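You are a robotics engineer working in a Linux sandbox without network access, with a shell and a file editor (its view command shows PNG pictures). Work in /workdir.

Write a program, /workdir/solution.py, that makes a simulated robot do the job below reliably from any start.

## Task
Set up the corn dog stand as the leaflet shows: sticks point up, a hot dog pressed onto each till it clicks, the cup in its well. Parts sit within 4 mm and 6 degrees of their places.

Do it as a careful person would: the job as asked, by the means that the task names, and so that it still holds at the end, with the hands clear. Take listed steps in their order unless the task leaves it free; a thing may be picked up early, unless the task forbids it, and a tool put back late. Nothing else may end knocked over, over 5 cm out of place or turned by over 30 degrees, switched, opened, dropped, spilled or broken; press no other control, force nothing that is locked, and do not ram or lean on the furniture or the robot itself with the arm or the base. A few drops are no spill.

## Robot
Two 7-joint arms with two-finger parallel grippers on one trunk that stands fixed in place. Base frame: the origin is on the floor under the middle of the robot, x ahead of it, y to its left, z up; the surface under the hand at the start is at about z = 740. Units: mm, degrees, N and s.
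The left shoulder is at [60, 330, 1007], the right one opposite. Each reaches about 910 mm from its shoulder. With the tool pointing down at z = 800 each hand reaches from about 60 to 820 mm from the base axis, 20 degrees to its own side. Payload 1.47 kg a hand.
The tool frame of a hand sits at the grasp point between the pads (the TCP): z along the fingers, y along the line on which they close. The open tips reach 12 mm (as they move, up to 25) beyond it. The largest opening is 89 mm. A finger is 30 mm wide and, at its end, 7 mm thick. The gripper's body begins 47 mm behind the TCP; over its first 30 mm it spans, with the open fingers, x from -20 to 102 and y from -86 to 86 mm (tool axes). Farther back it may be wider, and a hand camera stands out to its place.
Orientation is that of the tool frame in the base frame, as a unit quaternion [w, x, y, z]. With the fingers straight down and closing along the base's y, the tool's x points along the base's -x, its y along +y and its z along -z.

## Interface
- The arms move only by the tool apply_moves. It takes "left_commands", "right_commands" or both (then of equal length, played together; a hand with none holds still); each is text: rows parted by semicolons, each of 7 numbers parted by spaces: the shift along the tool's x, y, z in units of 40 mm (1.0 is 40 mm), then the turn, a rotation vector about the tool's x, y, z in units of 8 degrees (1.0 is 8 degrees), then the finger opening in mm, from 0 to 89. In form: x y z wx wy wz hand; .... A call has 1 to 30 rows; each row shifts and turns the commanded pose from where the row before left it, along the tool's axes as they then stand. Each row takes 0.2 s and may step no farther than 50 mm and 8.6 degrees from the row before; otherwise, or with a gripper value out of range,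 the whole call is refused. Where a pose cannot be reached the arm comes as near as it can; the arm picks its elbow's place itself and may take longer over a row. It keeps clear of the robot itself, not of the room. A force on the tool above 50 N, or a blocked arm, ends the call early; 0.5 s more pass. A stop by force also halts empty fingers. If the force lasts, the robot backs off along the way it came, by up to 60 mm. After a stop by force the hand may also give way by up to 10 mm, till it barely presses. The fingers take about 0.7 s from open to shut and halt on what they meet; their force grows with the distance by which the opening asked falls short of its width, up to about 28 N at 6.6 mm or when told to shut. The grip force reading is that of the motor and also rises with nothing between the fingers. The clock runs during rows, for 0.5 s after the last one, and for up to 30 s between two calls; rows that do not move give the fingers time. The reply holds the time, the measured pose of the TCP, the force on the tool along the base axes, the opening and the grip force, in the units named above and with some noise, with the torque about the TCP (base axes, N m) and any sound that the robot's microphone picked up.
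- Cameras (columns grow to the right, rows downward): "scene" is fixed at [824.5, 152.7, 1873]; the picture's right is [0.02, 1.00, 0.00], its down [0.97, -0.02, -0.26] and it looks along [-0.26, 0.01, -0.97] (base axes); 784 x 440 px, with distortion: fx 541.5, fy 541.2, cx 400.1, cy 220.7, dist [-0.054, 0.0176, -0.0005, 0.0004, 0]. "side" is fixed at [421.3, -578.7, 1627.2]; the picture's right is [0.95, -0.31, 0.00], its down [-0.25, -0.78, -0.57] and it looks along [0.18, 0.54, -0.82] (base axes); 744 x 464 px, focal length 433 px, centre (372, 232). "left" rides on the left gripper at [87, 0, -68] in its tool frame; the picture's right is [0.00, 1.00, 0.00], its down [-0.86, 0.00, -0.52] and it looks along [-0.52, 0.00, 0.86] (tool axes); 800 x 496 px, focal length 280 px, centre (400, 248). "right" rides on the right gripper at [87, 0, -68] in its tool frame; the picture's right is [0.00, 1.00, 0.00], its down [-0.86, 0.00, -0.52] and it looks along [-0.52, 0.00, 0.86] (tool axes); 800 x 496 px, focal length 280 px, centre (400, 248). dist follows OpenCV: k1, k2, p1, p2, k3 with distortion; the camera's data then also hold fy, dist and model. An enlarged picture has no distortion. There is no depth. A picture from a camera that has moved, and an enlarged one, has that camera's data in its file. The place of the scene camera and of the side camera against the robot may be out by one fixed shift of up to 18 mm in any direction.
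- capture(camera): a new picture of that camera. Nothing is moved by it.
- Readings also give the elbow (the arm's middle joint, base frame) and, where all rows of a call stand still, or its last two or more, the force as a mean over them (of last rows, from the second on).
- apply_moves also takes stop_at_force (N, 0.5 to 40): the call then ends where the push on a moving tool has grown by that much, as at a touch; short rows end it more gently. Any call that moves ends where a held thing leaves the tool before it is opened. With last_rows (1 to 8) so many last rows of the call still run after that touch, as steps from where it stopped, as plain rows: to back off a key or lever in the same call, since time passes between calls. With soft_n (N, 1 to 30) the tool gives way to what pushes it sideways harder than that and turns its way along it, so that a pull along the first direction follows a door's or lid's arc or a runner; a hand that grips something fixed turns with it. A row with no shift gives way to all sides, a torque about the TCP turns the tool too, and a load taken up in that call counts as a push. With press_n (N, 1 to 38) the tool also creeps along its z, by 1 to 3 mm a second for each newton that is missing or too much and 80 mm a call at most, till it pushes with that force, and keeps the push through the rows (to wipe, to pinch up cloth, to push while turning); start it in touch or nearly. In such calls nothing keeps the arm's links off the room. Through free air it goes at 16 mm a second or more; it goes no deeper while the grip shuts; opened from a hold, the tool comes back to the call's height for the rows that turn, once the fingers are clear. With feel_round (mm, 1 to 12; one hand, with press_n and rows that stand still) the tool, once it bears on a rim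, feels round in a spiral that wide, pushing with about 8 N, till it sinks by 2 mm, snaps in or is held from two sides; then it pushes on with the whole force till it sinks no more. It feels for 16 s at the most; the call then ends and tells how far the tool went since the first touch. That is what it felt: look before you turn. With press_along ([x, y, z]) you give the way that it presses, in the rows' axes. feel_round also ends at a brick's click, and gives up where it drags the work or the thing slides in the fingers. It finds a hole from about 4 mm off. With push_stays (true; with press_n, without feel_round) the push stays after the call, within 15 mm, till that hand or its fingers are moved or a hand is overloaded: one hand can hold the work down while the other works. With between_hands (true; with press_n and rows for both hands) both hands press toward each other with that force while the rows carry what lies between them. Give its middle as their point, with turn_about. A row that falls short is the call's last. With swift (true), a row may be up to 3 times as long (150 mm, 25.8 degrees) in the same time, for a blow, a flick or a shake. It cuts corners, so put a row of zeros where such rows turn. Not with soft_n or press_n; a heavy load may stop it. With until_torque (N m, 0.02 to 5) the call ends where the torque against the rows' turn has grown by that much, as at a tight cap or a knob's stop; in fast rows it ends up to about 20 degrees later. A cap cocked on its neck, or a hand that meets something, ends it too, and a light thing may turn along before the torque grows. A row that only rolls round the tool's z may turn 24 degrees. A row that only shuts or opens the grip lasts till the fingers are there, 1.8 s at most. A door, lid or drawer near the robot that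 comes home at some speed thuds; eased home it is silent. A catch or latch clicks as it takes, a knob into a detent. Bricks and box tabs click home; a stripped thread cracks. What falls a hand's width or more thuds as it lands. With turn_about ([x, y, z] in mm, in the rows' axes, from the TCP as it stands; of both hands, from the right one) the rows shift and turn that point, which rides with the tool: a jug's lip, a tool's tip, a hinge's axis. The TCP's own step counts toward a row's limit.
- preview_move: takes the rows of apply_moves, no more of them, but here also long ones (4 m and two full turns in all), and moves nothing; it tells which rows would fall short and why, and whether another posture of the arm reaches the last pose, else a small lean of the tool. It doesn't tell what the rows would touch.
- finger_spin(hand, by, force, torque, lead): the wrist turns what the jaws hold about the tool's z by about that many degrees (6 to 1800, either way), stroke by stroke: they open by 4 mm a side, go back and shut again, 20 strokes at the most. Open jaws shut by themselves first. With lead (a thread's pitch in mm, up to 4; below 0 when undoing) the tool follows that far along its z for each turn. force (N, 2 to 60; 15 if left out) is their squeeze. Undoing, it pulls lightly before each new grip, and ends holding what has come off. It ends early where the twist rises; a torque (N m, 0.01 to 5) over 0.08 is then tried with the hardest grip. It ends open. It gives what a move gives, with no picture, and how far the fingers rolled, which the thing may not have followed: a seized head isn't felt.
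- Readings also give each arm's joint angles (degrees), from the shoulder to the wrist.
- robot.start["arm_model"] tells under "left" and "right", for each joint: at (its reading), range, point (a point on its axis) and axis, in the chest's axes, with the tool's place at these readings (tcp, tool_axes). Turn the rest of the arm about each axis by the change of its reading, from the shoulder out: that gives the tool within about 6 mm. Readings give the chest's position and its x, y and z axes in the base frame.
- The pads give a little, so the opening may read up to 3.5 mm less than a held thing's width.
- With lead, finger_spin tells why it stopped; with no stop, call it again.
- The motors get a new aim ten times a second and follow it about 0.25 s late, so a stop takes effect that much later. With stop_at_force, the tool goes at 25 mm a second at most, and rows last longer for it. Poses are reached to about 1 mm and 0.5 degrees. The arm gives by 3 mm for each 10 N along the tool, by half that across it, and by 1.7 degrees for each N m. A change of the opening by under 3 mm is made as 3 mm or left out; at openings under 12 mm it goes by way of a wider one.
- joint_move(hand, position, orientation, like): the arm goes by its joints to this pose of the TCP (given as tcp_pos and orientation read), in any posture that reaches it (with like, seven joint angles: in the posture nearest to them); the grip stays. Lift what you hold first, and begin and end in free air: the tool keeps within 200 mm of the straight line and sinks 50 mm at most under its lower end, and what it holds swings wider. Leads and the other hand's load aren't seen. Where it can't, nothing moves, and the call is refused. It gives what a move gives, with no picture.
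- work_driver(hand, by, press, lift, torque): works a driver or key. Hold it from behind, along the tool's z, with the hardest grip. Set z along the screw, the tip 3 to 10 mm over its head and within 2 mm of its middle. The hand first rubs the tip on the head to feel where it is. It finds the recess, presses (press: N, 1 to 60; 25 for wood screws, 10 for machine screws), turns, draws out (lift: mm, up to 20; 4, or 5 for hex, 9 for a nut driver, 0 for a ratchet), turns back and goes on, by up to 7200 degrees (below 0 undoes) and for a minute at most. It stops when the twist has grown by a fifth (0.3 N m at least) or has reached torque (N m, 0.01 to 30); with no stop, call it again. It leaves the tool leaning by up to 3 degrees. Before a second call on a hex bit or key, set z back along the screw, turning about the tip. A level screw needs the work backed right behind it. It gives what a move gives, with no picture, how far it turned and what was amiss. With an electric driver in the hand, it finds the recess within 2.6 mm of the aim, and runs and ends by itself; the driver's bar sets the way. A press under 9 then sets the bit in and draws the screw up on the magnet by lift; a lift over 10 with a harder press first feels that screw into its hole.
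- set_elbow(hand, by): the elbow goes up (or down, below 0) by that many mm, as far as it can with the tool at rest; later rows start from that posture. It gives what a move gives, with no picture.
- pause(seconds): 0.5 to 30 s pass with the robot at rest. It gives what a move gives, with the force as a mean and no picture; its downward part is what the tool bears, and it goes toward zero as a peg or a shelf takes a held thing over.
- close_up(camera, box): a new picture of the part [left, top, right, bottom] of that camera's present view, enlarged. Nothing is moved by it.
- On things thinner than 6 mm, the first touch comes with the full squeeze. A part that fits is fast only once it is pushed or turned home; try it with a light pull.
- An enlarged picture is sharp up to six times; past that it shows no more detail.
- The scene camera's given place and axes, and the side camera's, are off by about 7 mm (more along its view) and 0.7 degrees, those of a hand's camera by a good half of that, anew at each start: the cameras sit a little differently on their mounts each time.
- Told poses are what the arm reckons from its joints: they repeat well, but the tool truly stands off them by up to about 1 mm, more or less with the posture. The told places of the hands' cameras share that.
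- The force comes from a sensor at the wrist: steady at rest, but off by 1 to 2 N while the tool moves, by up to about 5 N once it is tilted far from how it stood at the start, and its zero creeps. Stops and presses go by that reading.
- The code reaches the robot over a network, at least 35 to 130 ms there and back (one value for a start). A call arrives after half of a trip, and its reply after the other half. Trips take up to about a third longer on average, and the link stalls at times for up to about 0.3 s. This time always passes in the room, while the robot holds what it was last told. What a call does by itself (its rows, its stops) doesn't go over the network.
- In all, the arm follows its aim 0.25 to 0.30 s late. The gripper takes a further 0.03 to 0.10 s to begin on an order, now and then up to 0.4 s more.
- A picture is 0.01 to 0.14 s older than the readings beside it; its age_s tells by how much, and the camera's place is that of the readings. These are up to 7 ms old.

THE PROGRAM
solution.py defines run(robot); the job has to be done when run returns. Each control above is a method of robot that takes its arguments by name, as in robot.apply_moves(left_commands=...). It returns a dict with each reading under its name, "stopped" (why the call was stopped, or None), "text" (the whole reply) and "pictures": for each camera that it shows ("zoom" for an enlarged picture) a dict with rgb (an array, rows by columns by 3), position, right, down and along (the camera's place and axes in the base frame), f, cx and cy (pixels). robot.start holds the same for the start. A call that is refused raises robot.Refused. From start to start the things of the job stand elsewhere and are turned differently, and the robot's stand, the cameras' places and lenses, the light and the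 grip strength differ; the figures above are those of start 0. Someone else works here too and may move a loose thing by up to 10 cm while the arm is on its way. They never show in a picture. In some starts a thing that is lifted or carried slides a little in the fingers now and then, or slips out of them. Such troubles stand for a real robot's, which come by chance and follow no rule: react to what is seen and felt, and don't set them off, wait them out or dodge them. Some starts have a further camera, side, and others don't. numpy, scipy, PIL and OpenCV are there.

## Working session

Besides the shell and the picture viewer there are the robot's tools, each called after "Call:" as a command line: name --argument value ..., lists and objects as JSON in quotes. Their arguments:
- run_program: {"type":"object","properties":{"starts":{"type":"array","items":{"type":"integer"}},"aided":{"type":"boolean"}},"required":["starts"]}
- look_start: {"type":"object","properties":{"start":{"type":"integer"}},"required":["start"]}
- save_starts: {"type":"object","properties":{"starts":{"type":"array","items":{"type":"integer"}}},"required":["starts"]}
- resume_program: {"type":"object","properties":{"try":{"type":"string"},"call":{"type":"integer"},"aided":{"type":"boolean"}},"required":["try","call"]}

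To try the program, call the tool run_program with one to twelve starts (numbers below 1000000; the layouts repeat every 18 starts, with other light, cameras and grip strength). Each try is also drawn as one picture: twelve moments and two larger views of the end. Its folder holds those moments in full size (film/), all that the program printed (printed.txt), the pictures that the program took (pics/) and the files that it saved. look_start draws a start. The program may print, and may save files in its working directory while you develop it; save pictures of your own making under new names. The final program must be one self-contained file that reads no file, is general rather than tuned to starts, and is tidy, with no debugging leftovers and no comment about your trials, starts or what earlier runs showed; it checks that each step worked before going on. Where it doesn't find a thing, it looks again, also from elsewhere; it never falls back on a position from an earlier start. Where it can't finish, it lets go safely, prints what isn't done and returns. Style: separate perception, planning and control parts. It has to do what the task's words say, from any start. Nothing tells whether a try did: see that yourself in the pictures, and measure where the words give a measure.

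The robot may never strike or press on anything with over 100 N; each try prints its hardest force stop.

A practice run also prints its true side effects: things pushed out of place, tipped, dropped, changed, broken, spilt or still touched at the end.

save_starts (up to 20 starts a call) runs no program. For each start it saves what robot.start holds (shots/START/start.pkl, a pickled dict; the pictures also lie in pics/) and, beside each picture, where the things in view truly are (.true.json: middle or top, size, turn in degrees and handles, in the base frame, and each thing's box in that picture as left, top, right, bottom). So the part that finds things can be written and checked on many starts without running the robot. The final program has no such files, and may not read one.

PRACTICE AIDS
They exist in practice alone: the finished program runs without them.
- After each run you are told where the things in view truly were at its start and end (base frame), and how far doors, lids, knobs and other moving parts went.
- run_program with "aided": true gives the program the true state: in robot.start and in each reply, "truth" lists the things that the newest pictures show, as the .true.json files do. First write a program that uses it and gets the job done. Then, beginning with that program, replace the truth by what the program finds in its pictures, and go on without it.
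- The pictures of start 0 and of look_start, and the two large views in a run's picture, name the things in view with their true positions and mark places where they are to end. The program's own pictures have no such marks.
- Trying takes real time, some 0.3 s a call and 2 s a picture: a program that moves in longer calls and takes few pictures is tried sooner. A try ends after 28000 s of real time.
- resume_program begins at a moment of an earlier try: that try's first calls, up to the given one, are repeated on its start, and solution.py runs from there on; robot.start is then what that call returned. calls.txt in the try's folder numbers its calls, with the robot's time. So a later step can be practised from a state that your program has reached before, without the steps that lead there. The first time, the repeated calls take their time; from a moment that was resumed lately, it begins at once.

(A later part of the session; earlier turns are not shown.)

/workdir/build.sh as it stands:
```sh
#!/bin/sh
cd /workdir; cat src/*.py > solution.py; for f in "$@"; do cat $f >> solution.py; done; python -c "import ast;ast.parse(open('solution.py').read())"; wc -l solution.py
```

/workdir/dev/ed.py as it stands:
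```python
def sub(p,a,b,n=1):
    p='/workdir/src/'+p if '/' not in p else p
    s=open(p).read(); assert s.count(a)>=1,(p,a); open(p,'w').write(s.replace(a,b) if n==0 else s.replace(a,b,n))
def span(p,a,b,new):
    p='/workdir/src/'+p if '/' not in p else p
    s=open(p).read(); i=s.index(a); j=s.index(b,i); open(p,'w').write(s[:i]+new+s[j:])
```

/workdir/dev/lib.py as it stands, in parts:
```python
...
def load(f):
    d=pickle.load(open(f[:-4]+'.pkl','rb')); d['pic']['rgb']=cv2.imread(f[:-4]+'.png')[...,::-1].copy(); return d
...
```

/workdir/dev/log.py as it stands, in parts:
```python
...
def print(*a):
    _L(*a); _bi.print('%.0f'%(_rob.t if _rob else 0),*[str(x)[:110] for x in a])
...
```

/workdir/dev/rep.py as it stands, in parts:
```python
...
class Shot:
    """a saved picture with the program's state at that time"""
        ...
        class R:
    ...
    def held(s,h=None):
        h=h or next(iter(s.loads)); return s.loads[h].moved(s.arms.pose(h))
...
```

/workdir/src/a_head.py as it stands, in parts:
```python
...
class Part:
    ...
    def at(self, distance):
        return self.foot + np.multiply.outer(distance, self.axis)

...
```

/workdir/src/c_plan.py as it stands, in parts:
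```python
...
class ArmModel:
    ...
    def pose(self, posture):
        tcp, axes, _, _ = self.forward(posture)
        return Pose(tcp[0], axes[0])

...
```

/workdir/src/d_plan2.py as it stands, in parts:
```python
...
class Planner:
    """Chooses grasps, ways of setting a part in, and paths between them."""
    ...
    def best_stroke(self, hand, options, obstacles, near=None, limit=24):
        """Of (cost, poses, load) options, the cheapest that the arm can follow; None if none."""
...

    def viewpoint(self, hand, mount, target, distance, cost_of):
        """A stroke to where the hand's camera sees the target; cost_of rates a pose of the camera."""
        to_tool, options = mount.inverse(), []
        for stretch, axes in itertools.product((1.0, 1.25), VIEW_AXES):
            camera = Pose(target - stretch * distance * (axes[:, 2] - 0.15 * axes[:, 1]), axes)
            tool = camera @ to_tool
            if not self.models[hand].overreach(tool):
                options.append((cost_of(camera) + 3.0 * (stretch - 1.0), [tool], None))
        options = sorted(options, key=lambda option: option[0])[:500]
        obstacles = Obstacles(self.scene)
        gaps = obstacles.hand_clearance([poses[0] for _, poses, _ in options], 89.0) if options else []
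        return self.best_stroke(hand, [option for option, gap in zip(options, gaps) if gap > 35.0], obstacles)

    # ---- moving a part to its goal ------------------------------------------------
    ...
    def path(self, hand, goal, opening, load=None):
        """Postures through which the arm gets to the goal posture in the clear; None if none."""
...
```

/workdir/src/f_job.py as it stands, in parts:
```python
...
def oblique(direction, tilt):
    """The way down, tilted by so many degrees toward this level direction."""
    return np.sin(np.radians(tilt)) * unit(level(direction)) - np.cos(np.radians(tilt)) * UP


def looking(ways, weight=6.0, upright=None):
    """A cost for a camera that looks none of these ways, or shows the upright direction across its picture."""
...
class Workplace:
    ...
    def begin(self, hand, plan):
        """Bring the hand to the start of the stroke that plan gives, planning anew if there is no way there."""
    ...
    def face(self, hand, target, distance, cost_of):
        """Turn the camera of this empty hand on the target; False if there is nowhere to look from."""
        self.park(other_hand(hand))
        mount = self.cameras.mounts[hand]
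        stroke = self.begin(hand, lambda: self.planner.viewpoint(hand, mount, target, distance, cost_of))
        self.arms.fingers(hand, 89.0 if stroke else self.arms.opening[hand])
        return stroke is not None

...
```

```bash
cd /workdir && grep -n "Setback" -B14 -A3 runs/027_start7/log.txt | cut -c1-170 | head -60; sed -n 133,160p src/f_job.py
```

```text
241-  135  235.8 take<take_or_move      l [779.1 274.  838.2] F [ 0.5  0.1 -0.3] w 20.0 0.0  
242-  136  238.8 take<take_or_move      l [788.1 273.4 778.6] F [ 0.1  0.  -0.3] w 20.0 0.0  
243-  137  240.2 fingers<take           l [787.9 273.4 778.4] F [ 0.1 -0.1 -0.2] w 5.9 26.3  
244-  138        PIC 041_take left
245-        . check_in_hand stick mid [796.7 296.4 760.6] ax [-15. -55.   0.] g1.00 err [-0.3 -0.6 -0.4] tilt 90 | True 48/53 11/11 0/0 0/0 v[ 0.  -0.   0.6 -0.1 -0.   0.
246-  139  242.2 take<take_or_move      l [787.9 273.6 838.8] F [ 0.3  0.1 -0.5] w 5.9 26.8  
247-  140  245.0 J travel<bring_near    l [517.4 169.3 972.7] F [ 0.2  0.3 -0.1] w 5.9 26.8  
248-  141  247.3 J travel<bring_near    l [450.4  49.7 910.4] F [ 0.1  0.1 -0.5] w 5.9 26.6  
249-  142        PIC 042_bring_near left
250-        . measure_block [609.1  57.1 776.2] -3.8 | 0.99  
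251-        . check_in_hand stick mid [454.3  67.1 885.2] ax [ 0.  0. 57.] g0.99 err [-0.7  0.1  0.2] tilt 0 | False 39/53 4/11 0/0 0/0 v[-0.   0.3 -0.7  0.1  0.  -1.5] 
252-  143  249.1 J travel<look_from_side r [ 341.2 -620.5 1072.1] F [ 0.1  0.  -0.1] w 88.8 0.1  
253-  144  251.0 J travel<look_from_side r [ 341.2 -620.5 1072.1] F [-0.1  0.  -0.2] w 88.8 0.0  
254-  145  253.1 J travel<look_from_side r [ 341.2 -620.5 1072. ] F [ 0.1 -0.4 -0.1] w 88.8 0.0  
255:Setback: the right hand has nowhere to look from.
256-  146  255.0 J travel<put_aside     l [479.4 129.6 930.9] F [ 0.  -0.2 -0.7] w 5.9 27.0  
257-  147  256.3 J travel<put_aside     l [506.4 193.3 969.1] F [ 0.5  0.  -0.1] w 5.9 27.2  
258-  148  257.6 J travel<put_aside     l [554.5 265.1 896.2] F [ 0.6 -0.1 -0.2] w 5.9 26.6  
--
638-  432        PIC 107_with_foot_first right
639-        . foot_evidence -0.71  
640-        . measure_lying cup mid [ 674.9 -350.2  790. ] ax [55. 16. -0.] g0.98 no truth 68/74 9/11 6/11 0/0 v[-0.   0.  -0.1  0.  -0.  -1.5] 
641-  433  828.6 J travel<park          r [ 340.6 -620.5 1072.5] F [ 0.2 -0.2 -0.3] w 88.8 0.0  
642-== TAKE cup right [ 674.9 -350.2  790. ] cost 6.1 lean 10 foot [100.5   0.   25.5]
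643-  434  830.8 fingers<take           r [ 341.  -620.5 1072.4] F [ 0.1 -0.1 -0.1] w 67.0 0.1  
644-  435  833.1 J travel<take          r [ 712.6 -339.4  857. ] F [ 0.4 -0.5 -0.7] w 67.0 0.0  
645-  436        PIC 108_take right
646-        . measure_lying cup mid [ 675.8 -349.9  790.1] ax [55. 17. -0.] g1.00 no truth 61/74 6/11 5/11 0/0 v[ 0.1 -0.   1.   0.6 -0.   1.7] 
647-  437  834.2 take<take_or_move      r [ 712.2 -338.7  858.5] F [ 0.1  0.3 -0.6] w 67.0 0.1  
648-  438  837.3 take<take_or_move      r [ 711.9 -339.1  797.5] F [ 0.3  0.2 -0.3] w 67.0 0.0  
649-  439  839.0 fingers<take           r [ 712.  -339.2  797.7] F [ 0.2  0.2 -0.4] w 0.0 21.9  
650-  440  840.6 fingers<let_go         r [ 712.  -339.2  797.7] F [ 0.2  0.2 -0.3] w 67.3 0.0  
651-  441  842.4 let_go<take            r [ 711.5 -339.6  858. ] F [ 0.1  0.1 -0.4] w 67.3 0.0  
652:Setback: the fingers missed the cup.
653-  442  844.7 J travel<park          r [ 340.6 -621.4 1071.5] F [0.2 0.2 0. ] w 67.3 0.1  
654-  443        PIC 109_fixed_views scene
655-        . find_leaflet [842.  -2. 740.] -3.0  
--
669-        . foot_evidence -0.71  
670-        . measure_lying cup mid [ 645.5 -366.4  784.1] ax [-55. -16.   2.] g0.98 no truth 64/74 4/11 8/11 0/0 v[ 0.  -0.   0.6  0.   0.  -0.4] 
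671-  451  866.6 J travel<park          r [ 341.9 -620.3 1071.5] F [ 0.4  0.4 -0.4] w 88.8 0.1  
672-== TAKE cup right [ 645.5 -366.4  784.1] cost 4.4 lean 40 foot [78.1 -0.  78.1]
673-  452  869.6 fingers<take           r [ 340.8 -620.7 1071.7] F [ 0.3  0.3 -0.4] w 67.0 0.0  
674-  453  871.5 J travel<take          r [ 534.6 -676.4  984.9] F [ 0.1  0.1 -0.2] w 67.0 0.1  
675-  454  874.2 J travel<take          r [ 601.6 -369.5  854.5] F [0.1 0.2 0. ] w 67.0 0.1  
676-  455        PIC 113_take right
677-        . measure_lying cup mid [ 643.3 -362.1  784.2] ax [-55. -16.   2.] g0.99 no truth 61/74 4/11 7/11 0/0 v[ 0.1  4.8  0.9 -0.1  0.   1.1] 
678-  456  876.0 take<take_or_move      r [ 599.2 -363.8  854.6] F [0.1 0.2 0. ] w 67.0 0.1  
679-  457  879.0 take<take_or_move      r [ 600.4 -373.2  795.8] F [0.3 0.1 0. ] w 67.0 0.0  
680-  458  880.7 fingers<take           r [ 600.2 -373.4  795.4] F [0.1 0.1 0. ] w 0.0 21.6  
681-  459  882.3 fingers<let_go         r [ 600.1 -373.4  795.4] F [0.1 0.1 0. ] w 67.3 0.0  
682-  460  883.9 let_go<take            r [ 600.5 -365.2  854.9] F [0.  0.  0.1] w 67.3 0.0  
683:Setback: the fingers missed the cup.
684-  461  886.6 J travel<park          r [ 532.  -669.5  984.5] F [ 0.7  0.2 -0.1] w 67.3 0.1  
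685-  462  888.5 J travel<park          r [ 341.2 -620.2 1071.7] F [0.4 0.3 0.1] w 67.3 0.0  
686-  463        PIC 114_fixed_views scene
--
700-  470        PIC 117_with_foot_first right
701-        . foot_evidence -0.71  
702-        . measure_lying cup mid [ 614.8 -375.9  775. ] ax [55. 16. -0.] g1.02 no truth 62/74 6/11 4/11 0/0 v[ 0.   1.1 -2.2  0.3 -0.   2. ] 
                self.park(*HANDS)
                yield self.cameras.look(camera)

        def hand_views():
            for hand, side in zip(HANDS, (1.0, -1.0)):
                for x, y in ((600.0, 100.0), (520.0, 380.0), (780.0, 300.0)):
                    if self.face(hand, np.array([x, side * y, self.scene.table_z]), 420.0, looking([-UP], 3.0)):
                        yield self.cameras.look(hand)

        return itertools.chain(*((hand_views(), fixed_views()) if self.wary else (fixed_views(), hand_views())))

    def survey(self):
        """Find the leaflet, the block, the trays and the cup, and note what has been moved."""
        scene, missing, views = self.scene, {"leaflet", "block", STICK_REST, RIBBED_BOARD}, []
        for view in self.overviews():
            views.append(view)
            if "leaflet" in missing and (leaflet := find_leaflet(view, scene.table_z)):
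                scene.leaflet = leaflet
                missing.remove("leaflet")
            if scene.leaflet:
                view = view.without(leaflet_solid(scene.leaflet, 5.0))
            if "block" in missing and (block := find_block(view, scene.table_z)):
                missing.remove("block")
                if is_elsewhere(block, scene.block):
                    scene.move_block(aligned(block, scene.block))
                    self.examined.discard("block")
            for kind, tray in TRAY_OF.items():
                if tray in missing and (pose := find_tray(view, tray, scene.table_z)):
```

```bash
cd /workdir && grep -n "def check_in_hand" -A32 src/b_see3.py; cat dev/cuphook.py; cat dev/drop.py
```

```text
138:def check_in_hand(view, part, tool):
139-    """The held part as the hand's own camera shows it, and whether it sits where it was thought to."""
140-    fitter, spread = fitter_in_hand([view], part, tool), np.array([0.5, 0.5, 1.5, 0.004, 0.004, 0.04])
141-    centred = fitter.fit(spread * [0.01, 1, 0.01, 1, 0.01, 1], (4, 2))[1].values
142-    starts = fitter.likeliest(guesses_round([centred], along=np.arange(-6.0, 6.1, 0.75)), 2, 1.5)
143-    found, fit = fitter.fit(spread, (2, 2), starts)
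144-    moved = np.abs(view.project([found.foot, found.head]) - view.project([part.foot, part.head]))[:, 1].max()
145-    return found, moved < 2.5 and min(fit.support(SIDES), fit.support(ENDS)) > 0.6
146-
147-
148-def measure_in_hand(own_view, side_view, part, tool):
149-    """The held part after it has slid or turned, or None."""
150-    both = fitter_in_hand([own_view, side_view], part, tool)
151-    starts = fitter_in_hand([side_view], part, tool).likeliest(
152-        guesses_round([np.zeros(6)], across=np.arange(-7.5, 7.6, 1.5), tilt=np.radians(np.arange(-44, 45, 2))), 5)
153-    starts = both.likeliest(guesses_round(starts, along=np.arange(-46.0, 46.1, 2.0)), 6)
154-    found, fit = both.fit([4.0, 1.0, 15.0, 0.005, 0.4, 0.05], (4, 3, 2, 2), starts)
155-    return found if fit.support() > 0.55 else None
156-
157-
158-def fit_lying(view, rod, within):
159-    fitter = PartFitter([view], rod, across=UP)
160-    starts = fitter.likeliest(guesses_round([np.zeros(6)], sideways=np.arange(-3.0, 3.1, 1.5),
161-                                            swing=np.radians([-2, 0, 2])), 2)
162-    starts = [fitter.fit([0.3, 3.0, 0.01, 0.03, 0.003, 0.03], (4, 2), starts)[1].values]
163-    starts = fitter.likeliest(guesses_round(starts, along=np.arange(-within, within + 0.1, 1.0)), 3, 2.0)
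164-    return fitter.fit([ARM_ERROR, 3.0, within, 0.03, 0.003, 0.03], (3, 2, 2), starts)
165-
166-
167-def measure_lying(view, rod, within, either_way=False):
168-    """The part that lies at this guess's height and within so many mm of it, or None."""
169-    found, fit = max((fit_lying(view, guess, within) for guess in [rod] + [rod.reversed()] * either_way),
170-                     key=lambda pair: pair[1].merit())


# ---- development: tip the cup over on purpose, several times, to practise the recovery ----
def _do(self):
    self.persist(self.get_bearings)
    while _FULL and (self.scene.vacant(HOT_DOG) or len(self.pressed)<6): self.persist(self.do_next)
    r=np.random.default_rng(int(_rob.start['pictures']['scene']['rgb'].sum())%100000)
    for k in range(_ROUNDS):
        hand=self.persist(self.fetch,CUP,0)
        self.persist(lambda: None)
        for _ in range(60):
            hull=self.planner.surely_table()[:,0]; w=r.dirichlet(np.ones(len(hull))*0.4); xy=w@hull
            ax=turn(heading(r.uniform(0,6.3))*np.radians(r.uniform(20,50)))@UP
            mid=np.array([*xy,740+r.uniform(95,125)]); goal=Part(CUP,mid-65*ax,ax)
            if xy[0]<540 or any(self.scene.tray_under(mid) is t for t in _AVOID): continue
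            ob=Obstacles(self.scene); opts=[]
            for d in self.planner._directions():
                p=pose_for(self.loads[hand],goal,d)
                if ob.hand_clearance([p],89.0,self.loads[hand])[0]>15: opts.append((0.0,[p],None))
            st=self.planner.best_stroke(hand,opts,ob) if opts else None
            if not st: continue
            try: self.travel(hand,st.posture,st.poses[0])
            except NoWay: continue
            break
        print('!! DROP cup',mid); self.arms.fingers(hand,89.0); _rob.r.pause(seconds=6)
        self.empty_hands(); self.survey()
        for v in itertools.islice(self.overviews(),_VIEWS): pass
    self.persist(self.set_in,CUP,0)
    if _FULL: self.examine_stand()
Job.do=_do
_ROUNDS=5; _VIEWS=0; _AVOID=[]; _FULL=True


# ---- development: let go of carried parts on purpose, to practise the recovery ----
_DROP={STICK:0.3,HOT_DOG:0.3,CUP:0.0}; _MOST=4
_drops=[]; _rng=[]
_travel=Workplace.travel
def _tr(self,hand,posture,pose=None):
    if not _rng: _rng.append(np.random.default_rng(int(_rob.start['pictures']['scene']['rgb'].sum())%100000))
    r=_rng[0]
    if hand in self.loads and _sys._getframe(2).f_code.co_name=='bring_near' and self.has_load(hand) and self.arms.pose(hand).p[2]<pose.p[2]+300 and np.linalg.norm(self.arms.pose(hand).p-pose.p)>130:
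        kind=self.loads[hand].kind
        if r.random()<_DROP[kind] and _drops.count(kind)<_MOST/2:
            path=self.planner.path(hand,posture,self.arms.width(hand),self.loads[hand])
            if path:
                _drops.append(kind); Q=[self.arms.posture(hand)]+path; u=r.random()*len(path)*0.98; i=int(u); q=Q[i]+(u-i)*(Q[i+1]-Q[i]); m=self.arms.models[hand]
                for s in path[:i]+[q]: self.arms.swing(hand,s)
                d=m.pose(Q[i+1]).p-m.pose(q).p; d=d*min(1,60/max(np.linalg.norm(d),1))/3@self.arms.pose(hand).R/40
                w=2*kind.radius+14
                rows=';'.join('%.3f %.3f %.3f 0 0 0 %.0f'%(*(d*k),o) for k,o in ((1,0),(1,w),(1,w),(0,w),(0,w),(0,0),(0,0),(0,0),(0,0),(0,0)))
                _L('!! DROP',kind.name,self.held(hand).middle); self.arms.note(_rob.apply_moves(**{hand+'_commands':rows}))
    return _travel(self,hand,posture,pose)
Workplace.travel=_tr
```

```bash
cd /workdir && cat > /tmp/e1.py <<'EOF'
exec(open('/workdir/dev/ed.py').read())
sub('d_plan2.py','''    def viewpoint(self, hand, mount, target, distance, cost_of):
        """A stroke to where the hand's camera sees the target; cost_of rates a pose of the camera."""''','''    def viewpoints(self, hand, mount, target, distance, cost_of):
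        """Strokes to places, well apart, from which the hand's camera sees the target; cost_of rates its pose."""''')
sub('d_plan2.py','''        return self.best_stroke(hand, [option for option, gap in zip(options, gaps) if gap > 35.0], obstacles)
''','''        options = [option for option, gap in zip(options, gaps) if gap > 35.0]
        while stroke := self.best_stroke(hand, options, obstacles):
            yield stroke
            options = [(cost, poses, load) for cost, poses, load in options
                       if np.linalg.norm(poses[0].p - stroke.poses[0].p) > 140.0]
''')
sub('f_job.py','''        mount = self.cameras.mounts[hand]
        stroke = self.begin(hand, lambda: self.planner.viewpoint(hand, mount, target, distance, cost_of))
''','''        strokes = self.planner.viewpoints(hand, self.cameras.mounts[hand], target, distance, cost_of)
        stroke = self.begin(hand, lambda: next(strokes, None))
''')
EOF
python3 /tmp/e1.py; grep -n "viewpoint(" src/*.py dev/*.py | grep -v all.py | cut -c1-140
cat > /tmp/t1.py <<'EOF'
exec(open('/workdir/dev/rep.py').read())
s=Shot('027_start7',42)
P=Planner(s.scene,s.arms.models,s.arms.posture)
across=s.arms.pose('left').R[:,1]; print(s.arms.pose('left').R*100, s.arms.pose('left').p)
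for i,st in enumerate(P.viewpoints('right',s.cameras.mounts['right'],s.held('left').at(50.0),230.0,looking([oblique(w*across,70) for w in (1,-1)]))):
    t=time.time(); p=P.path('right',st.posture,89.0)
    cam=st.poses[0]@s.cameras.mounts['right']
    print(i,'%.1f'%st.cost,st.poses[0].p,cam.R[:,2]*100,'path',None if p is None else len(p),'%.1fs'%(time.time()-t))
    if i>5: break
EOF
OMP_NUM_THREADS=1 python3 /tmp/t1.py
```

```text
dev/plantest.py:10:            st=pl.viewpoint(h,MOUNT,sc.block.p,260,lambda c: 4*sum(np.exp(-(rotangle(c.R,k.R)/1.1)**2) for k in cams)+4*(
[[-15.3 -97.2  18. ]
 [-62.6  23.6  74.3]
 [-76.5   0.1 -64.5]] [450.4  49.7 910.4]
0 1.1 [312.   66.3 856.2] [ 88.3   0.  -46.9] path None 0.4s
1 1.4 [584.5 -40.8 964.5] [-90.3  32.9 -27.6] path 1 0.1s
```

```bash
cd /workdir && grep -n "REFUSED" -B6 -A8 runs/025_start115/log.txt | cut -c1-260 | head -50; grep -c REFUSED runs/02*/log.txt runs/019*/log.txt | grep -v ":0"
```

```text
436-  281  462.4 press_on<set_in        r [437.   75.8 957.8] F [ 0.2 -1.  -0.3] w 20.4 27.9  
437-  282  465.9 press_on<set_in        r [437.8  74.7 911.8] F [ 0.2 -1.   1.2] w 20.0 27.8 STOP 14 
438-  283  468.2 push_till_click<press_on r [438.2  74.7 910.2] F [ 0.  -0.6  1.7] w 20.0 28.0 STOP 8  snap
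439-  284  469.0 press_on<set_in        r [436.4  74.1 910.8] F [ 1.4 -1.  -0.9] w 20.0 27.8  
440-  285  470.1 fingers<let_go         r [436.5  74.1 910.9] F [ 0.7 -1.1 -0.1] w 30.0 0.0  
441-  286  471.8 let_go<press_on        r [391.2  93.3 928. ] F [ 0.1 -1.3  0.2] w 30.0 0.0  
442:  REFUSED it found no way there; nothing moved
443:  REFUSED it found no way there; nothing moved
444:  REFUSED it found no way there; nothing moved
445:  REFUSED it found no way there; nothing moved
446-Setback: the right arm finds no way.
447-  287  476.4 J travel<park          r [ 306.7 -340.  1224.6] F [ 0.2 -1.3 -0.7] w 30.0 0.0  
448-  288  479.2 J travel<park          r [ 340.7 -620.8 1072.1] F [-0.3 -0.6  0. ] w 30.0 0.1  
449-  289        PIC 069_fixed_views scene
450-        . find_leaflet [846.   2. 740.] -3.0  
451-        . find_block [609.1  58.3 776. ] -3.7  
452-        . find_tray [694. 326. 740.] 165.0  
453-        . find_tray [ 652. -362.  740.] 15.0  
runs/025_start104/log.txt:2
runs/025_start110/log.txt:2
runs/025_start111/log.txt:2
runs/025_start112/log.txt:1
runs/025_start113/log.txt:1
runs/025_start114/log.txt:1
runs/025_start115/log.txt:4
runs/027_start10/log.txt:1
runs/027_start12/log.txt:2
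runs/027_start6/log.txt:4
runs/027_start8/log.txt:2
runs/019_start100/log.txt:1
runs/019_start102/log.txt:4
runs/019_start103/log.txt:2
runs/019_start108/log.txt:2
```

```bash
cd /workdir && sed -i 's/_FULL=True/_FULL=False/' dev/cuphook.py && ./build.sh dev/log.py dev/cuphook.py && cat dev/cuplog.sh && python3 -c "import ast;ast.parse(open('solution.py').read())"
```

```text
2754 solution.py
#!/bin/sh
grep -h "DROP\|measure_fallen\|measure_cup\|foot_ev.*\|TAKE\|Setback\|Not fin\|SHOVE\|measure_lying cup\|in_hand cup\|fingers<take" runs/$1/log.txt | grep -v "hot dog\|stick " | tac | awk -v n=${2:-1} '{print} /DROP/{if(++c==n) exit}' | tac | cut -c1-170 | sed 's/  */ /g; s/measure_//; s/g1.0. //; s/ v\[.*//' | awk '/foot_ev/{printf "%s ",$3; next} {print}' | head -${3:-22}
```

Call:
run_program --starts '[7,8,10,13,15]' --aided true

```text
start 7: the program ran to its end; ended at 606 s after 262 calls; force stops 0; side effects: none; picture: runs/028_start7/film.png
truly, at the start (base frame, mm): skewer block middle [609.0, 57.0, 758.0], turned -4.0 degrees; pointed stick middle [590.0, 352.0, 761.0], turned 165.0 degrees; pointed stick middle [632.0, 341.0, 761.0], turned 165.0 degrees; pointed stick middle [673.0, 330.0, 761.0], turned 165.0 degrees; pointed stick middle [715.0, 319.0, 761.0], turned 165.0 degrees; pointed stick middle [756.0, 308.0, 761.0], turned 165.0 degrees; pointed stick middle [798.0, 297.0, 761.0], turned 165.0 degrees; dipping cup middle [673.0, -94.0, 805.0], turned -27.0 degrees; hot dog middle [549.0, -392.0, 760.0], turned -162.0 degrees; hot dog middle [590.0, -380.0, 760.0], turned -162.0 degrees; hot dog middle [631.0, -368.0, 760.0], turned -162.0 degrees; hot dog middle [673.0, -356.0, 760.0], turned -162.0 degrees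; hot dog middle [714.0, -345.0, 760.0], turned -162.0 degrees; hot dog middle [755.0, -333.0, 760.0], turned -162.0 degrees; ribbed board middle [652.0, -362.0, 750.0], turned -74.0 degrees; stick rest middle [694.0, 325.0, 751.0], turned -105.0 degrees
truly, at the end (base frame, mm): skewer block middle [609.0, 57.0, 758.0], turned -4.0 degrees; pointed stick middle [590.0, 352.0, 761.0], turned 165.0 degrees; pointed stick middle [632.0, 341.0, 761.0], turned 165.0 degrees; pointed stick middle [673.0, 330.0, 761.0], turned 165.0 degrees; pointed stick middle [715.0, 319.0, 761.0], turned 165.0 degrees; pointed stick middle [756.0, 308.0, 761.0], turned 165.0 degrees; pointed stick middle [798.0, 297.0, 761.0], turned 165.0 degrees; hot dog middle [549.0, -393.0, 760.0], turned -162.0 degrees; hot dog middle [591.0, -384.0, 760.0], turned -161.0 degrees; hot dog middle [631.0, -368.0, 760.0], turned -161.0 degrees; hot dog middle [674.0, -362.0, 760.0], turned -163.0 degrees; hot dog middle [715.0, -346.0, 760.0], turned 16.0 degrees; hot dog middle [755.0, -333.0, 760.0], turned -162.0 degrees; muffin middle [475.0, -880.0, 756.0], turned -40.0 degrees
96 !! DROP cup [667.4 -83.2 845.7]
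132 !! DROP cup [710.4 119.6 846.2]
174 !! DROP cup [ 671.6 -265.9  861.4]
246 !! DROP cup [ 693.8 -185.5  853.4]
308 !! DROP cup [ 593.1 -297.8  856.8]
596 Not finished: the cup can't be found on the table. Not set in: 6 stick(s), 6 hot dog(s), 1 cup(s); not pressed

start 8: the program ran to its end; ended at 447 s after 230 calls; force stops 0; side effects: none; picture: runs/028_start8/film.png
truly, at the start (base frame, mm): skewer block middle [518.0, 67.0, 758.0], turned -93.0 degrees; pointed stick middle [366.0, 457.0, 761.0], turned 149.0 degrees; pointed stick middle [403.0, 435.0, 761.0], turned 149.0 degrees; pointed stick middle [440.0, 413.0, 761.0], turned 149.0 degrees; pointed stick middle [476.0, 391.0, 761.0], turned 149.0 degrees; pointed stick middle [513.0, 369.0, 761.0], turned 149.0 degrees; pointed stick middle [550.0, 346.0, 761.0], turned 149.0 degrees; dipping cup middle [372.0, -84.0, 805.0], turned -100.0 degrees; hot dog middle [484.0, -295.0, 760.0], turned -159.0 degrees; hot dog middle [525.0, -281.0, 760.0], turned -159.0 degrees; hot dog middle [566.0, -268.0, 760.0], turned -159.0 degrees; hot dog middle [607.0, -254.0, 760.0], turned -159.0 degrees; hot dog middle [648.0, -241.0, 760.0], turned -159.0 degrees; hot dog middle [689.0, -227.0, 760.0], turned -159.0 degrees; stick rest middle [458.0, 402.0, 751.0], turned -121.0 degrees; ribbed board middle [586.0, -261.0, 750.0], turned -72.0 degrees
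truly, at the end (base frame, mm): skewer block middle [518.0, 67.0, 758.0], turned -93.0 degrees; pointed stick middle [366.0, 457.0, 761.0], turned 149.0 degrees; pointed stick middle [403.0, 435.0, 761.0], turned 149.0 degrees; pointed stick middle [439.0, 413.0, 761.0], turned 149.0 degrees; pointed stick middle [476.0, 391.0, 761.0], turned 149.0 degrees; pointed stick middle [513.0, 369.0, 761.0], turned 149.0 degrees; pointed stick middle [547.0, 341.0, 761.0], turned 149.0 degrees; dipping cup middle [511.0, -70.0, 817.0], turned -53.0 degrees; hot dog middle [484.0, -295.0, 760.0], turned -159.0 degrees; hot dog middle [525.0, -281.0, 760.0], turned -159.0 degrees; hot dog middle [566.0, -268.0, 760.0], turned -159.0 degrees; hot dog middle [607.0, -254.0, 760.0], turned -159.0 degrees; hot dog middle [648.0, -241.0, 760.0], turned -159.0 degrees; hot dog middle [689.0, -227.0, 760.0], turned -159.0 degrees; muffin middle [375.0, -780.0, 756.0], turned -40.0 degrees; muffin middle [460.0, -770.0, 756.0], turned 10.0 degrees
100 !! DROP cup [677.7  72.1 853.3]
136 !! DROP cup [601.1 362.6 859.7]
221 !! DROP cup [628.4 -25.2 855.6]
254 !! DROP cup [623.6 -57.8 844.2]
346 !! DROP cup [592.9 254.8 839. ]
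442 The stand is set up.

start 10: the program ran to its end; ended at 333 s after 179 calls; force stops 0; side effects: none; picture: runs/028_start10/film.png
truly, at the start (base frame, mm): skewer block middle [495.0, 134.0, 758.0], turned -13.0 degrees; pointed stick middle [417.0, 421.0, 761.0], turned -176.0 degrees; pointed stick middle [460.0, 424.0, 761.0], turned -176.0 degrees; pointed stick middle [502.0, 428.0, 761.0], turned -176.0 degrees; pointed stick middle [545.0, 431.0, 761.0], turned -176.0 degrees; pointed stick middle [588.0, 434.0, 761.0], turned -176.0 degrees; pointed stick middle [631.0, 437.0, 761.0], turned -176.0 degrees; dipping cup middle [701.0, -282.0, 805.0], turned -106.0 degrees; hot dog middle [391.0, -258.0, 760.0], turned -170.0 degrees; hot dog middle [433.0, -252.0, 760.0], turned -170.0 degrees; hot dog middle [476.0, -247.0, 760.0], turned -170.0 degrees; hot dog middle [519.0, -241.0, 760.0], turned -170.0 degrees; hot dog middle [561.0, -236.0, 760.0], turned -170.0 degrees; hot dog middle [604.0, -231.0, 760.0], turned -170.0 degrees; ribbed board middle [497.0, -244.0, 750.0], turned -83.0 degrees; stick rest middle [524.0, 429.0, 751.0], turned -86.0 degrees
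truly, at the end (base frame, mm): skewer block middle [495.0, 135.0, 758.0], turned -13.0 degrees; pointed stick middle [417.0, 421.0, 761.0], turned -176.0 degrees; pointed stick middle [460.0, 424.0, 761.0], turned -176.0 degrees; pointed stick middle [502.0, 428.0, 761.0], turned -176.0 degrees; pointed stick middle [545.0, 431.0, 761.0], turned -176.0 degrees; pointed stick middle [588.0, 434.0, 761.0], turned -176.0 degrees; pointed stick middle [631.0, 437.0, 761.0], turned -176.0 degrees; dipping cup middle [629.0, 104.0, 817.0], turned 161.0 degrees; hot dog middle [391.0, -258.0, 760.0], turned -170.0 degrees; hot dog middle [433.0, -252.0, 760.0], turned -170.0 degrees; hot dog middle [476.0, -247.0, 760.0], turned -170.0 degrees; hot dog middle [519.0, -241.0, 760.0], turned -170.0 degrees; hot dog middle [561.0, -236.0, 760.0], turned -170.0 degrees; hot dog middle [604.0, -231.0, 760.0], turned -170.0 degrees; muffin middle [375.0, -780.0, 756.0], turned -40.0 degrees; muffin middle [460.0, -770.0, 756.0], turned 10.0 degrees
88 !! DROP cup [581.9 287.4 851.5]
126 !! DROP cup [621.5 -74.6 851. ]
200 !! DROP cup [543.3 -80.  839. ]
235 !! DROP cup [589.8 -47.7 850.1]
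269 !! DROP cup [638.8 245.8 847. ]
330 The stand is set up.

start 13: the program ran to its end; ended at 227 s after 109 calls; force stops 0; side effects: none; picture: runs/028_start13/film.png
truly, at the start (base frame, mm): skewer block middle [531.0, 1.0, 758.0], turned -105.0 degrees; pointed stick middle [447.0, 317.0, 761.0], turned 179.0 degrees; pointed stick middle [490.0, 317.0, 761.0], turned 179.0 degrees; pointed stick middle [533.0, 316.0, 761.0], turned 179.0 degrees; pointed stick middle [576.0, 316.0, 761.0], turned 179.0 degrees; pointed stick middle [619.0, 315.0, 761.0], turned 179.0 degrees; pointed stick middle [662.0, 315.0, 761.0], turned 179.0 degrees; dipping cup middle [777.0, -210.0, 805.0], turned -133.0 degrees; hot dog middle [382.0, -278.0, 760.0], turned 180.0 degrees; hot dog middle [425.0, -280.0, 760.0], turned 180.0 degrees; hot dog middle [468.0, -282.0, 760.0], turned 180.0 degrees; hot dog middle [511.0, -284.0, 760.0], turned 180.0 degrees; hot dog middle [554.0, -285.0, 760.0], turned 180.0 degrees; hot dog middle [597.0, -287.0, 760.0], turned 180.0 degrees; ribbed board middle [490.0, -283.0, 750.0], turned -93.0 degrees; stick rest middle [555.0, 316.0, 751.0], turned -91.0 degrees
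truly, at the end (base frame, mm): skewer block middle [531.0, 1.0, 758.0], turned -105.0 degrees; pointed stick middle [447.0, 317.0, 761.0], turned 179.0 degrees; pointed stick middle [490.0, 317.0, 761.0], turned 179.0 degrees; pointed stick middle [533.0, 316.0, 761.0], turned 179.0 degrees; pointed stick middle [576.0, 316.0, 761.0], turned 179.0 degrees; pointed stick middle [619.0, 315.0, 761.0], turned 179.0 degrees; pointed stick middle [662.0, 315.0, 761.0], turned 179.0 degrees; dipping cup middle [678.0, 161.0, 805.0], turned -154.0 degrees; hot dog middle [382.0, -278.0, 760.0], turned 180.0 degrees; hot dog middle [425.0, -280.0, 760.0], turned 180.0 degrees; hot dog middle [468.0, -282.0, 760.0], turned 180.0 degrees; hot dog middle [511.0, -284.0, 760.0], turned 180.0 degrees; hot dog middle [554.0, -285.0, 760.0], turned 180.0 degrees; hot dog middle [597.0, -287.0, 760.0], turned 180.0 degrees; muffin middle [375.0, -830.0, 756.0], turned -40.0 degrees; muffin middle [460.0, -820.0, 756.0], turned 10.0 degrees
93 !! DROP cup [662.3  23.  846.2]
124 !! DROP cup [693.5 140.6 842.5]
227 Not finished: neither hand can take a cup. Not set in: 6 stick(s), 6 hot dog(s), 1 cup(s); not pressed home: 0

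start 15: the program ran to its end; ended at 510 s after 220 calls; force stops 0; side effects: none; picture: runs/028_start15/film.png
truly, at the start (base frame, mm): skewer block middle [616.0, 3.0, 758.0], turned 66.0 degrees; pointed stick middle [550.0, 336.0, 761.0], turned 175.0 degrees; pointed stick middle [593.0, 332.0, 761.0], turned 175.0 degrees; pointed stick middle [635.0, 328.0, 761.0], turned 175.0 degrees; pointed stick middle [678.0, 324.0, 761.0], turned 175.0 degrees; pointed stick middle [721.0, 320.0, 761.0], turned 175.0 degrees; pointed stick middle [764.0, 316.0, 761.0], turned 175.0 degrees; dipping cup middle [805.0, 73.0, 805.0], turned -142.0 degrees; hot dog middle [587.0, -412.0, 760.0], turned -147.0 degrees; hot dog middle [624.0, -390.0, 760.0], turned -147.0 degrees; hot dog middle [661.0, -368.0, 760.0], turned -147.0 degrees; hot dog middle [698.0, -346.0, 760.0], turned -147.0 degrees; hot dog middle [735.0, -324.0, 760.0], turned -147.0 degrees; hot dog middle [772.0, -303.0, 760.0], turned -147.0 degrees; muffin middle [525.0, -880.0, 756.0], turned -40.0 degrees
truly, at the end (base frame, mm): skewer block middle [616.0, 3.0, 758.0], turned 66.0 degrees; pointed stick middle [610.0, 200.0, 743.0], turned 80.0 degrees; pointed stick middle [800.0, 436.0, 746.0], turned -14.0 degrees; pointed stick middle [600.0, 334.0, 761.0], turned -159.0 degrees; pointed stick middle [679.0, 324.0, 761.0], turned 175.0 degrees; pointed stick middle [722.0, 320.0, 761.0], turned 176.0 degrees; pointed stick middle [765.0, 316.0, 761.0], turned 175.0 degrees; dipping cup middle [171.0, 415.0, 29.0], turned -67.0 degrees; hot dog middle [587.0, -412.0, 760.0], turned -147.0 degrees; hot dog middle [624.0, -390.0, 760.0], turned -147.0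 degrees; hot dog middle [661.0, -368.0, 760.0], turned -147.0 degrees; hot dog middle [698.0, -346.0, 760.0], turned -147.0 degrees; hot dog middle [735.0, -324.0, 760.0], turned -147.0 degrees; hot dog middle [772.0, -303.0, 760.0], turned -147.0 degrees; muffin middle [525.0, -880.0, 756.0], turned -40.0 degrees
93 !! DROP cup [550.8  57.  848. ]
145 !! DROP cup [ 673.4 -100.6  848.4]
181 !! DROP cup [616.7 158.5 864.2]
501 Not finished: the cup can't be found on the table. Not set in: 6 stick(s), 6 hot dog(s), 1 cup(s); not pressed
```

```bash
cd /workdir && dev/cuplog.sh 028_start13 1 30; tail -5 runs/028_start13/log.txt | cut -c1-200; dev/cuplog.sh 028_start7 1 12; python3 - <<'EOF'
import pickle,glob
f=sorted(glob.glob('runs/028_start13/[0-9]*.pkl'))[-1]
d=pickle.load(open(f,'rb')); print(f,[t for t in d['truth'] if 'cup' in t['name']])
EOF
```

```text
!! DROP cup [693.5 140.6 842.5]
 . cup None 0/0 0/0 0/0 29/60
 . cup None 0/0 0/0 0/0 29/60
 . cup None 0/0 0/0 0/0 33/60
 . cup None 0/0 0/0 0/0 28/60
 . cup None 0/0 0/0 0/0 24/60
 . fallen_cup None 138/148 12/22 17/22 0/0
 . fallen_cup cup mid [ 377.4 -289.5 724.4] ax [15. 48. 28.] err [-300.6 -450.5 -80.6] tilt 0 118/148 17/22 12/22 70/120
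-1.33 0.00 -0.86  . lying cup mid [ 379.6 -293.1 722.7] ax [-12. -48. -28.] err [-298.4 -454.1 -82.3] tilt 0 52/74 5/11 8/11 0/0
        . foot_evidence 0.00  
        . foot_evidence -0.86  
        . measure_lying cup mid [ 379.6 -293.1  722.7] ax [-12. -48. -28.] g1.00 err [-298.4 -454.1  -82.3] tilt 0 52/74 5/11 8/11 0/0 v[-0.2 -3.3  3.3  2.5 -0.   0. ] 
  107  226.6 J travel<park          r [ 340.5 -620.3 1072.2] F [ 0.9 -0.1 -0.7] w 88.8 0.0  
Not finished: neither hand can take a cup. Not set in: 6 stick(s), 6 hot dog(s), 1 cup(s); not pressed home: 0 hot dog(s).
!! DROP cup [ 593.1 -297.8 856.8]
 . fallen_cup None 48/148 3/22 10/22 22/60
 . fallen_cup None 56/148 4/22 12/22 56/120
 . fallen_cup None 93/148 7/22 10/22 0/0
 . fallen_cup None 96/148 7/22 7/22 15/60
 . fallen_cup None 114/148 8/22 12/22 36/60
 . fallen_cup None 131/148 13/22 16/22 35/60
 . fallen_cup None 112/148 9/22 13/22 69/120
 . fallen_cup None 109/148 9/22 13/22 63/120
 . fallen_cup None 80/148 11/22 10/22 89/120
 . fallen_cup None 69/148 14/22 12/22 70/120
 . fallen_cup None 74/148 12/22 13/22 72/120
runs/028_start13/040_measure_all_round.pkl [{'name': 'dipping cup', 'centre': [678.0, 161.0, 805.0], 'size': [58.0, 58.0, 130.0], 'yaw': -154.0, 'tilt': 0, 'foot_top_z': [740.0, 870.0]}]
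```

View /workdir/runs/028_start13/film.png

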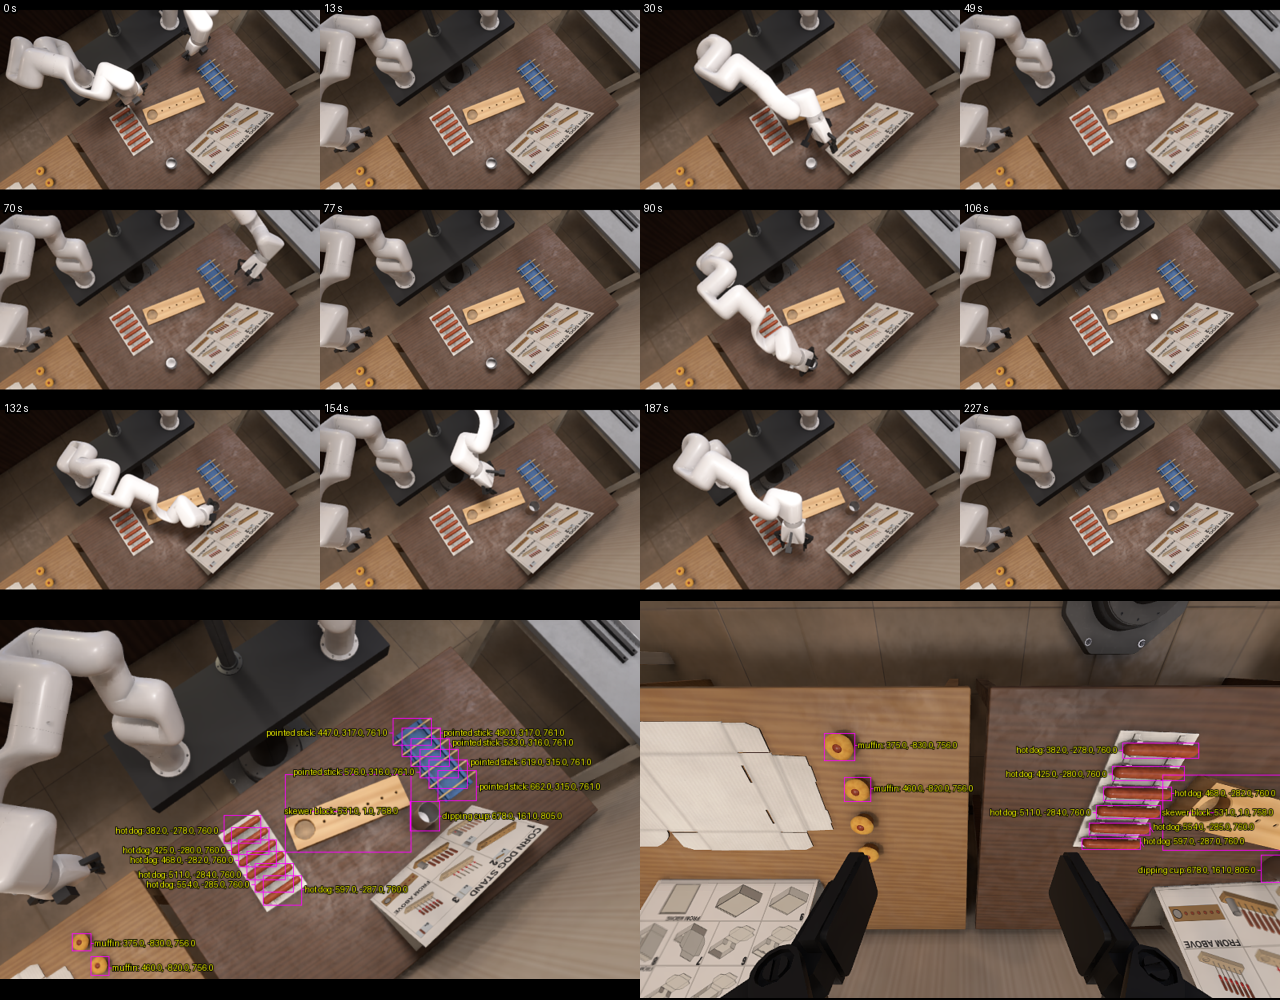

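```bash
cd /workdir && grep -n "PIC\|measure_cup\|measure_fallen" runs/028_start13/log.txt | tail -34 | cut -c1-120; grep -n "def find_cups" -A32 src/b_see2.py; grep -n "def measure_cup" -A22 src/b_see3.py; grep -n "def fit_fallen_cup" -A62 src/b_see3.py
```

```text
103:   38        PIC 017_fixed_views scene
110:   40        PIC 018_take right
111:        . measure_cup cup mid [ 777.7 -209.2  805.1] ax [ 0.  0. 57.] g1.00 err [0.7 0.8 0.1] tilt 0 63/74 5/11 7/11
115:   44        PIC 019_take right
125:   52        PIC 020_fixed_views scene
133:   56        PIC 021_standing_cup right
134:        . measure_cup cup mid [652.7  51.3 805.2] ax [-0. -0. 57.] g1.00 err [-0.3 -0.7  0.2] tilt 0 0/0 0/0 0/0 54/
137:   58        PIC 022_take right
138:        . measure_cup cup mid [653.   52.  805.3] ax [ 0.  0. 57.] g1.00 err [-0.   0.   0.3] tilt 0 62/74 2/11 6/11
142:   62        PIC 023_take right
152:   70        PIC 024_fixed_views scene
158:   72        PIC 025_standing_cup left
159:        . measure_cup None 0/0 0/0 0/0 29/60 v[ 3.5  0.1 -0.  -0.   0.   0. ] 
161:   74        PIC 026_fixed_views scene
163:   76        PIC 027_standing_cup left
164:        . measure_cup None 0/0 0/0 0/0 29/60 v[ 4.   1.3  0.  -0.  -0.   0. ] 
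166:   78        PIC 028_fixed_views side
168:   80        PIC 029_hand_views left
170:   82        PIC 030_standing_cup left
171:        . measure_cup None 0/0 0/0 0/0 33/60 v[ 2.8 -1.9 -0.  -0.   0.   0. ] 
173:   84        PIC 031_hand_views left
175:   86        PIC 032_hand_views left
177:   88        PIC 033_standing_cup left
178:        . measure_cup None 0/0 0/0 0/0 28/60 v[ 3.7  1.1 -0.  -0.   0.   0. ] 
182:   92        PIC 034_hand_views right
185:   95        PIC 035_standing_cup left
186:        . measure_cup None 0/0 0/0 0/0 24/60 v[ 3.8 -0.6  0.   0.  -0.   0. ] 
189:   98        PIC 036_hand_views right
191:  100        PIC 037_hand_views right
193:  102        PIC 038_fallen_cup right
195:  104        PIC 039_measure_all_round right
196:        . measure_fallen_cup None 138/148 12/22 17/22 0/0 v[-26.4  -3.   -0.7  -0.2  -1.4  -0. ] (2.7s)
198:  106        PIC 040_measure_all_round right
199:        . measure_fallen_cup cup mid [ 377.4 -289.5  724.4] ax [15. 48. 28.] g1.00 err [-300.6 -450.5  -80.6] tilt 0
185:def find_cups(view, table_z):
186-    """Where the standing cup may be, the likeliest place first: its mouth is a grey disc with a sharp rim."""
187-    grey = likeness(view, GREY, table_z)
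188-    dark_grey = grey * (1 - likeness(view, WHITE, table_z))
189-    plain, dark = (TopView(view, image, table_z + CUP.length) for image in (grey, dark_grey))
190-    disc = np.vstack([radius * circle(count) for radius, count in ((8, 4), (17, 10), (25, 16))])
191-    scores = (0.5 * plain.mean(disc) + 0.5 * dark.mean(25 * circle(24))
192-              - 0.7 * dark.mean(37 * circle(24)) - 0.3 * plain.mean(37 * circle(24)))
193-    found = []
194-    for score, x, y, _ in best_places(lambda _: scores, [0.0], 10, (40.0, 40.0)):
195-        fitter, steps = PartFitter([view], Part(CUP, np.array([x, y, table_z]), UP)), np.arange(-6.0, 6.1, 3.0)
196-        starts = fitter.likeliest(guesses_round([np.zeros(6)], across=steps, sideways=steps), 1)
197-        cup, fit = fitter.fit([6.0, 6.0, 8.0, 0.002, 0.002, 0.001], (3, 2, 2), starts)
198-        found.append((score + fit.merit() / 100, Part(CUP, level(cup.foot) + table_z * UP, UP)))
199-    return [cup for score, cup in sorted(found, key=lambda pair: -pair[0]) if score > 0.85]
200-
201-
202-def find_fallen_cups(view, bare, table_z):
203-    """Where the cup may lie on its side, the likeliest place first; bare is the view without other grey things."""
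204-    z, half, grey = table_z + CUP.radius, CUP.length / 2, likeness(view, GREY, table_z)
205-    top = TopView(bare, grey, z, 0.5)
206-    inside = lattice(np.linspace(8.0 - half, half - 8.0, 9), (-18.0, 0.0, 18.0))
207-    outside = frame_points(CUP.length + 36.0, 2 * CUP.radius + 30.0)
208-    found = []
209-    for score, x, y, yaw in best_places(lambda yaw: top.mean(inside, yaw) - top.mean(outside, yaw),
210-                                        np.radians(np.arange(0, 180, 5)), 6, (half, CUP.radius)):
211-        cup, fit = fit_fallen_cup(view, Part.about(CUP, np.array([x, y, z]), heading(yaw)))
212-        found.append((fills_outline(view, grey, cup) * (score + fit.merit() / 100), cup))
213-    return [cup for score, cup in sorted(found, key=lambda pair: -pair[0]) if score > 0.7]
267:def measure_cup(views, cup, within, floor=-np.inf):
268-    """The upright cup that stands within so many mm of this guess, or None."""
269-    fitter, steps = PartFitter(views, cup, floor=floor), np.arange(-within, within + 0.1, 2.5)
270-    starts = fitter.likeliest(guesses_round([np.zeros(6)], across=steps, sideways=steps), 3)
271-    found, fit = fitter.fit([within, within, 0.5, 0.002, 0.002, 0.001], (4, 3, 2, 2), starts)
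272-    plain = min(fit.support(MOUTH, unseen=1.0), fit.support(SIDES, unseen=1.0)) > 0.55
273-    return found if plain and fit.matched.sum() >= 30 else None
274-
275-
276-def fit_fallen_cup(view, cup):
277-    """The cup that lies level about where this guess does, either way round, and its fit."""
278-    fitter = PartFitter([view], cup if (view.pose.p - cup.middle) @ cup.axis > 0 else cup.reversed(), across=UP)
279-    starts = fitter.likeliest(guesses_round([np.zeros(6)], sideways=np.arange(-12.0, 12.1, 3.0),
280-                                            swing=np.radians(np.arange(-15, 16, 3))), 8)
281-    starts = [fitter.fit([12.0, 10.0, 0.01, 0.2, 0.1, 0.001], (5, 2), [start])[1].values for start in starts]
282-    starts = [fitter.likeliest(guesses_round([start], along=np.arange(-36.0, 36.1, 3.0)), 1)[0] for start in starts]
283-    return fitter.fit([12.0, 10.0, 30.0, 0.2, 0.1, 0.001], (3, 2, 2), starts)
284-
285-
286-def fills_outline(view, image, cup):
287-    """Is the image mostly bright where the view shows this cup?"""
288-    body = lattice(np.linspace(10.0, CUP.length - 10.0, 12), (-12.0, 0.0, 12.0))
289-    body = cup.at(body[:, 0]) + body[:, 1:] * unit(np.cross(cup.axis, view.pose.p - cup.middle))
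276:def fit_fallen_cup(view, cup):
277-    """The cup that lies level about where this guess does, either way round, and its fit."""
278-    fitter = PartFitter([view], cup if (view.pose.p - cup.middle) @ cup.axis > 0 else cup.reversed(), across=UP)
279-    starts = fitter.likeliest(guesses_round([np.zeros(6)], sideways=np.arange(-12.0, 12.1, 3.0),
280-                                            swing=np.radians(np.arange(-15, 16, 3))), 8)
281-    starts = [fitter.fit([12.0, 10.0, 0.01, 0.2, 0.1, 0.001], (5, 2), [start])[1].values for start in starts]
282-    starts = [fitter.likeliest(guesses_round([start], along=np.arange(-36.0, 36.1, 3.0)), 1)[0] for start in starts]
283-    return fitter.fit([12.0, 10.0, 30.0, 0.2, 0.1, 0.001], (3, 2, 2), starts)
284-
285-
286-def fills_outline(view, image, cup):
287-    """Is the image mostly bright where the view shows this cup?"""
288-    body = lattice(np.linspace(10.0, CUP.length - 10.0, 12), (-12.0, 0.0, 12.0))
289-    body = cup.at(body[:, 0]) + body[:, 1:] * unit(np.cross(cup.axis, view.pose.p - cup.middle))
290-    return np.median(sample(image * view.open, view.project(body))) > 0.3
291-
292-
293-def measure_fallen_cup(views, cup, table_z):
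294-    """The cup that lies at any height and slant where the first view shows this guess, or None."""
295-    sight = unit(views[0].pose.p - cup.middle)
296-    cup, _ = max((fit_fallen_cup(views[0], Part(CUP, cup.foot + rise * sight, cup.axis)) for rise in (0.0, 18.0, 36.0)),
297-                 key=lambda pair: pair[1].merit())
298-    cup = cup if (views[-1].pose.p - cup.middle) @ cup.axis > 0 else cup.reversed()
299-    fitter = PartFitter(views, cup, across=sight)
300-    starts = fitter.likeliest(guesses_round([np.zeros(6)], across=np.arange(-30.0, 31.0, 3.0),
301-                                            tilt=np.radians(np.arange(-36, 37, 3))), 8)
302-    starts = [fitter.likeliest(guesses_round([start], along=np.arange(-24.0, 24.1, 3.0)), 1)[0] for start in starts]
303-    cup, fit = fitter.fit([20.0, 4.0, 20.0, 0.05, 0.3, 0.001], (5, 3, 2, 2), starts)
304-    plain = (fit.matched.sum(1) > np.maximum(0.65 * fit.seen.sum(1), 35)).all() and fit.support(ENDS) > 0.5
305-    return cup if plain and all(fills_outline(view, likeness(view, GREY, table_z), cup) for view in views) else None
```

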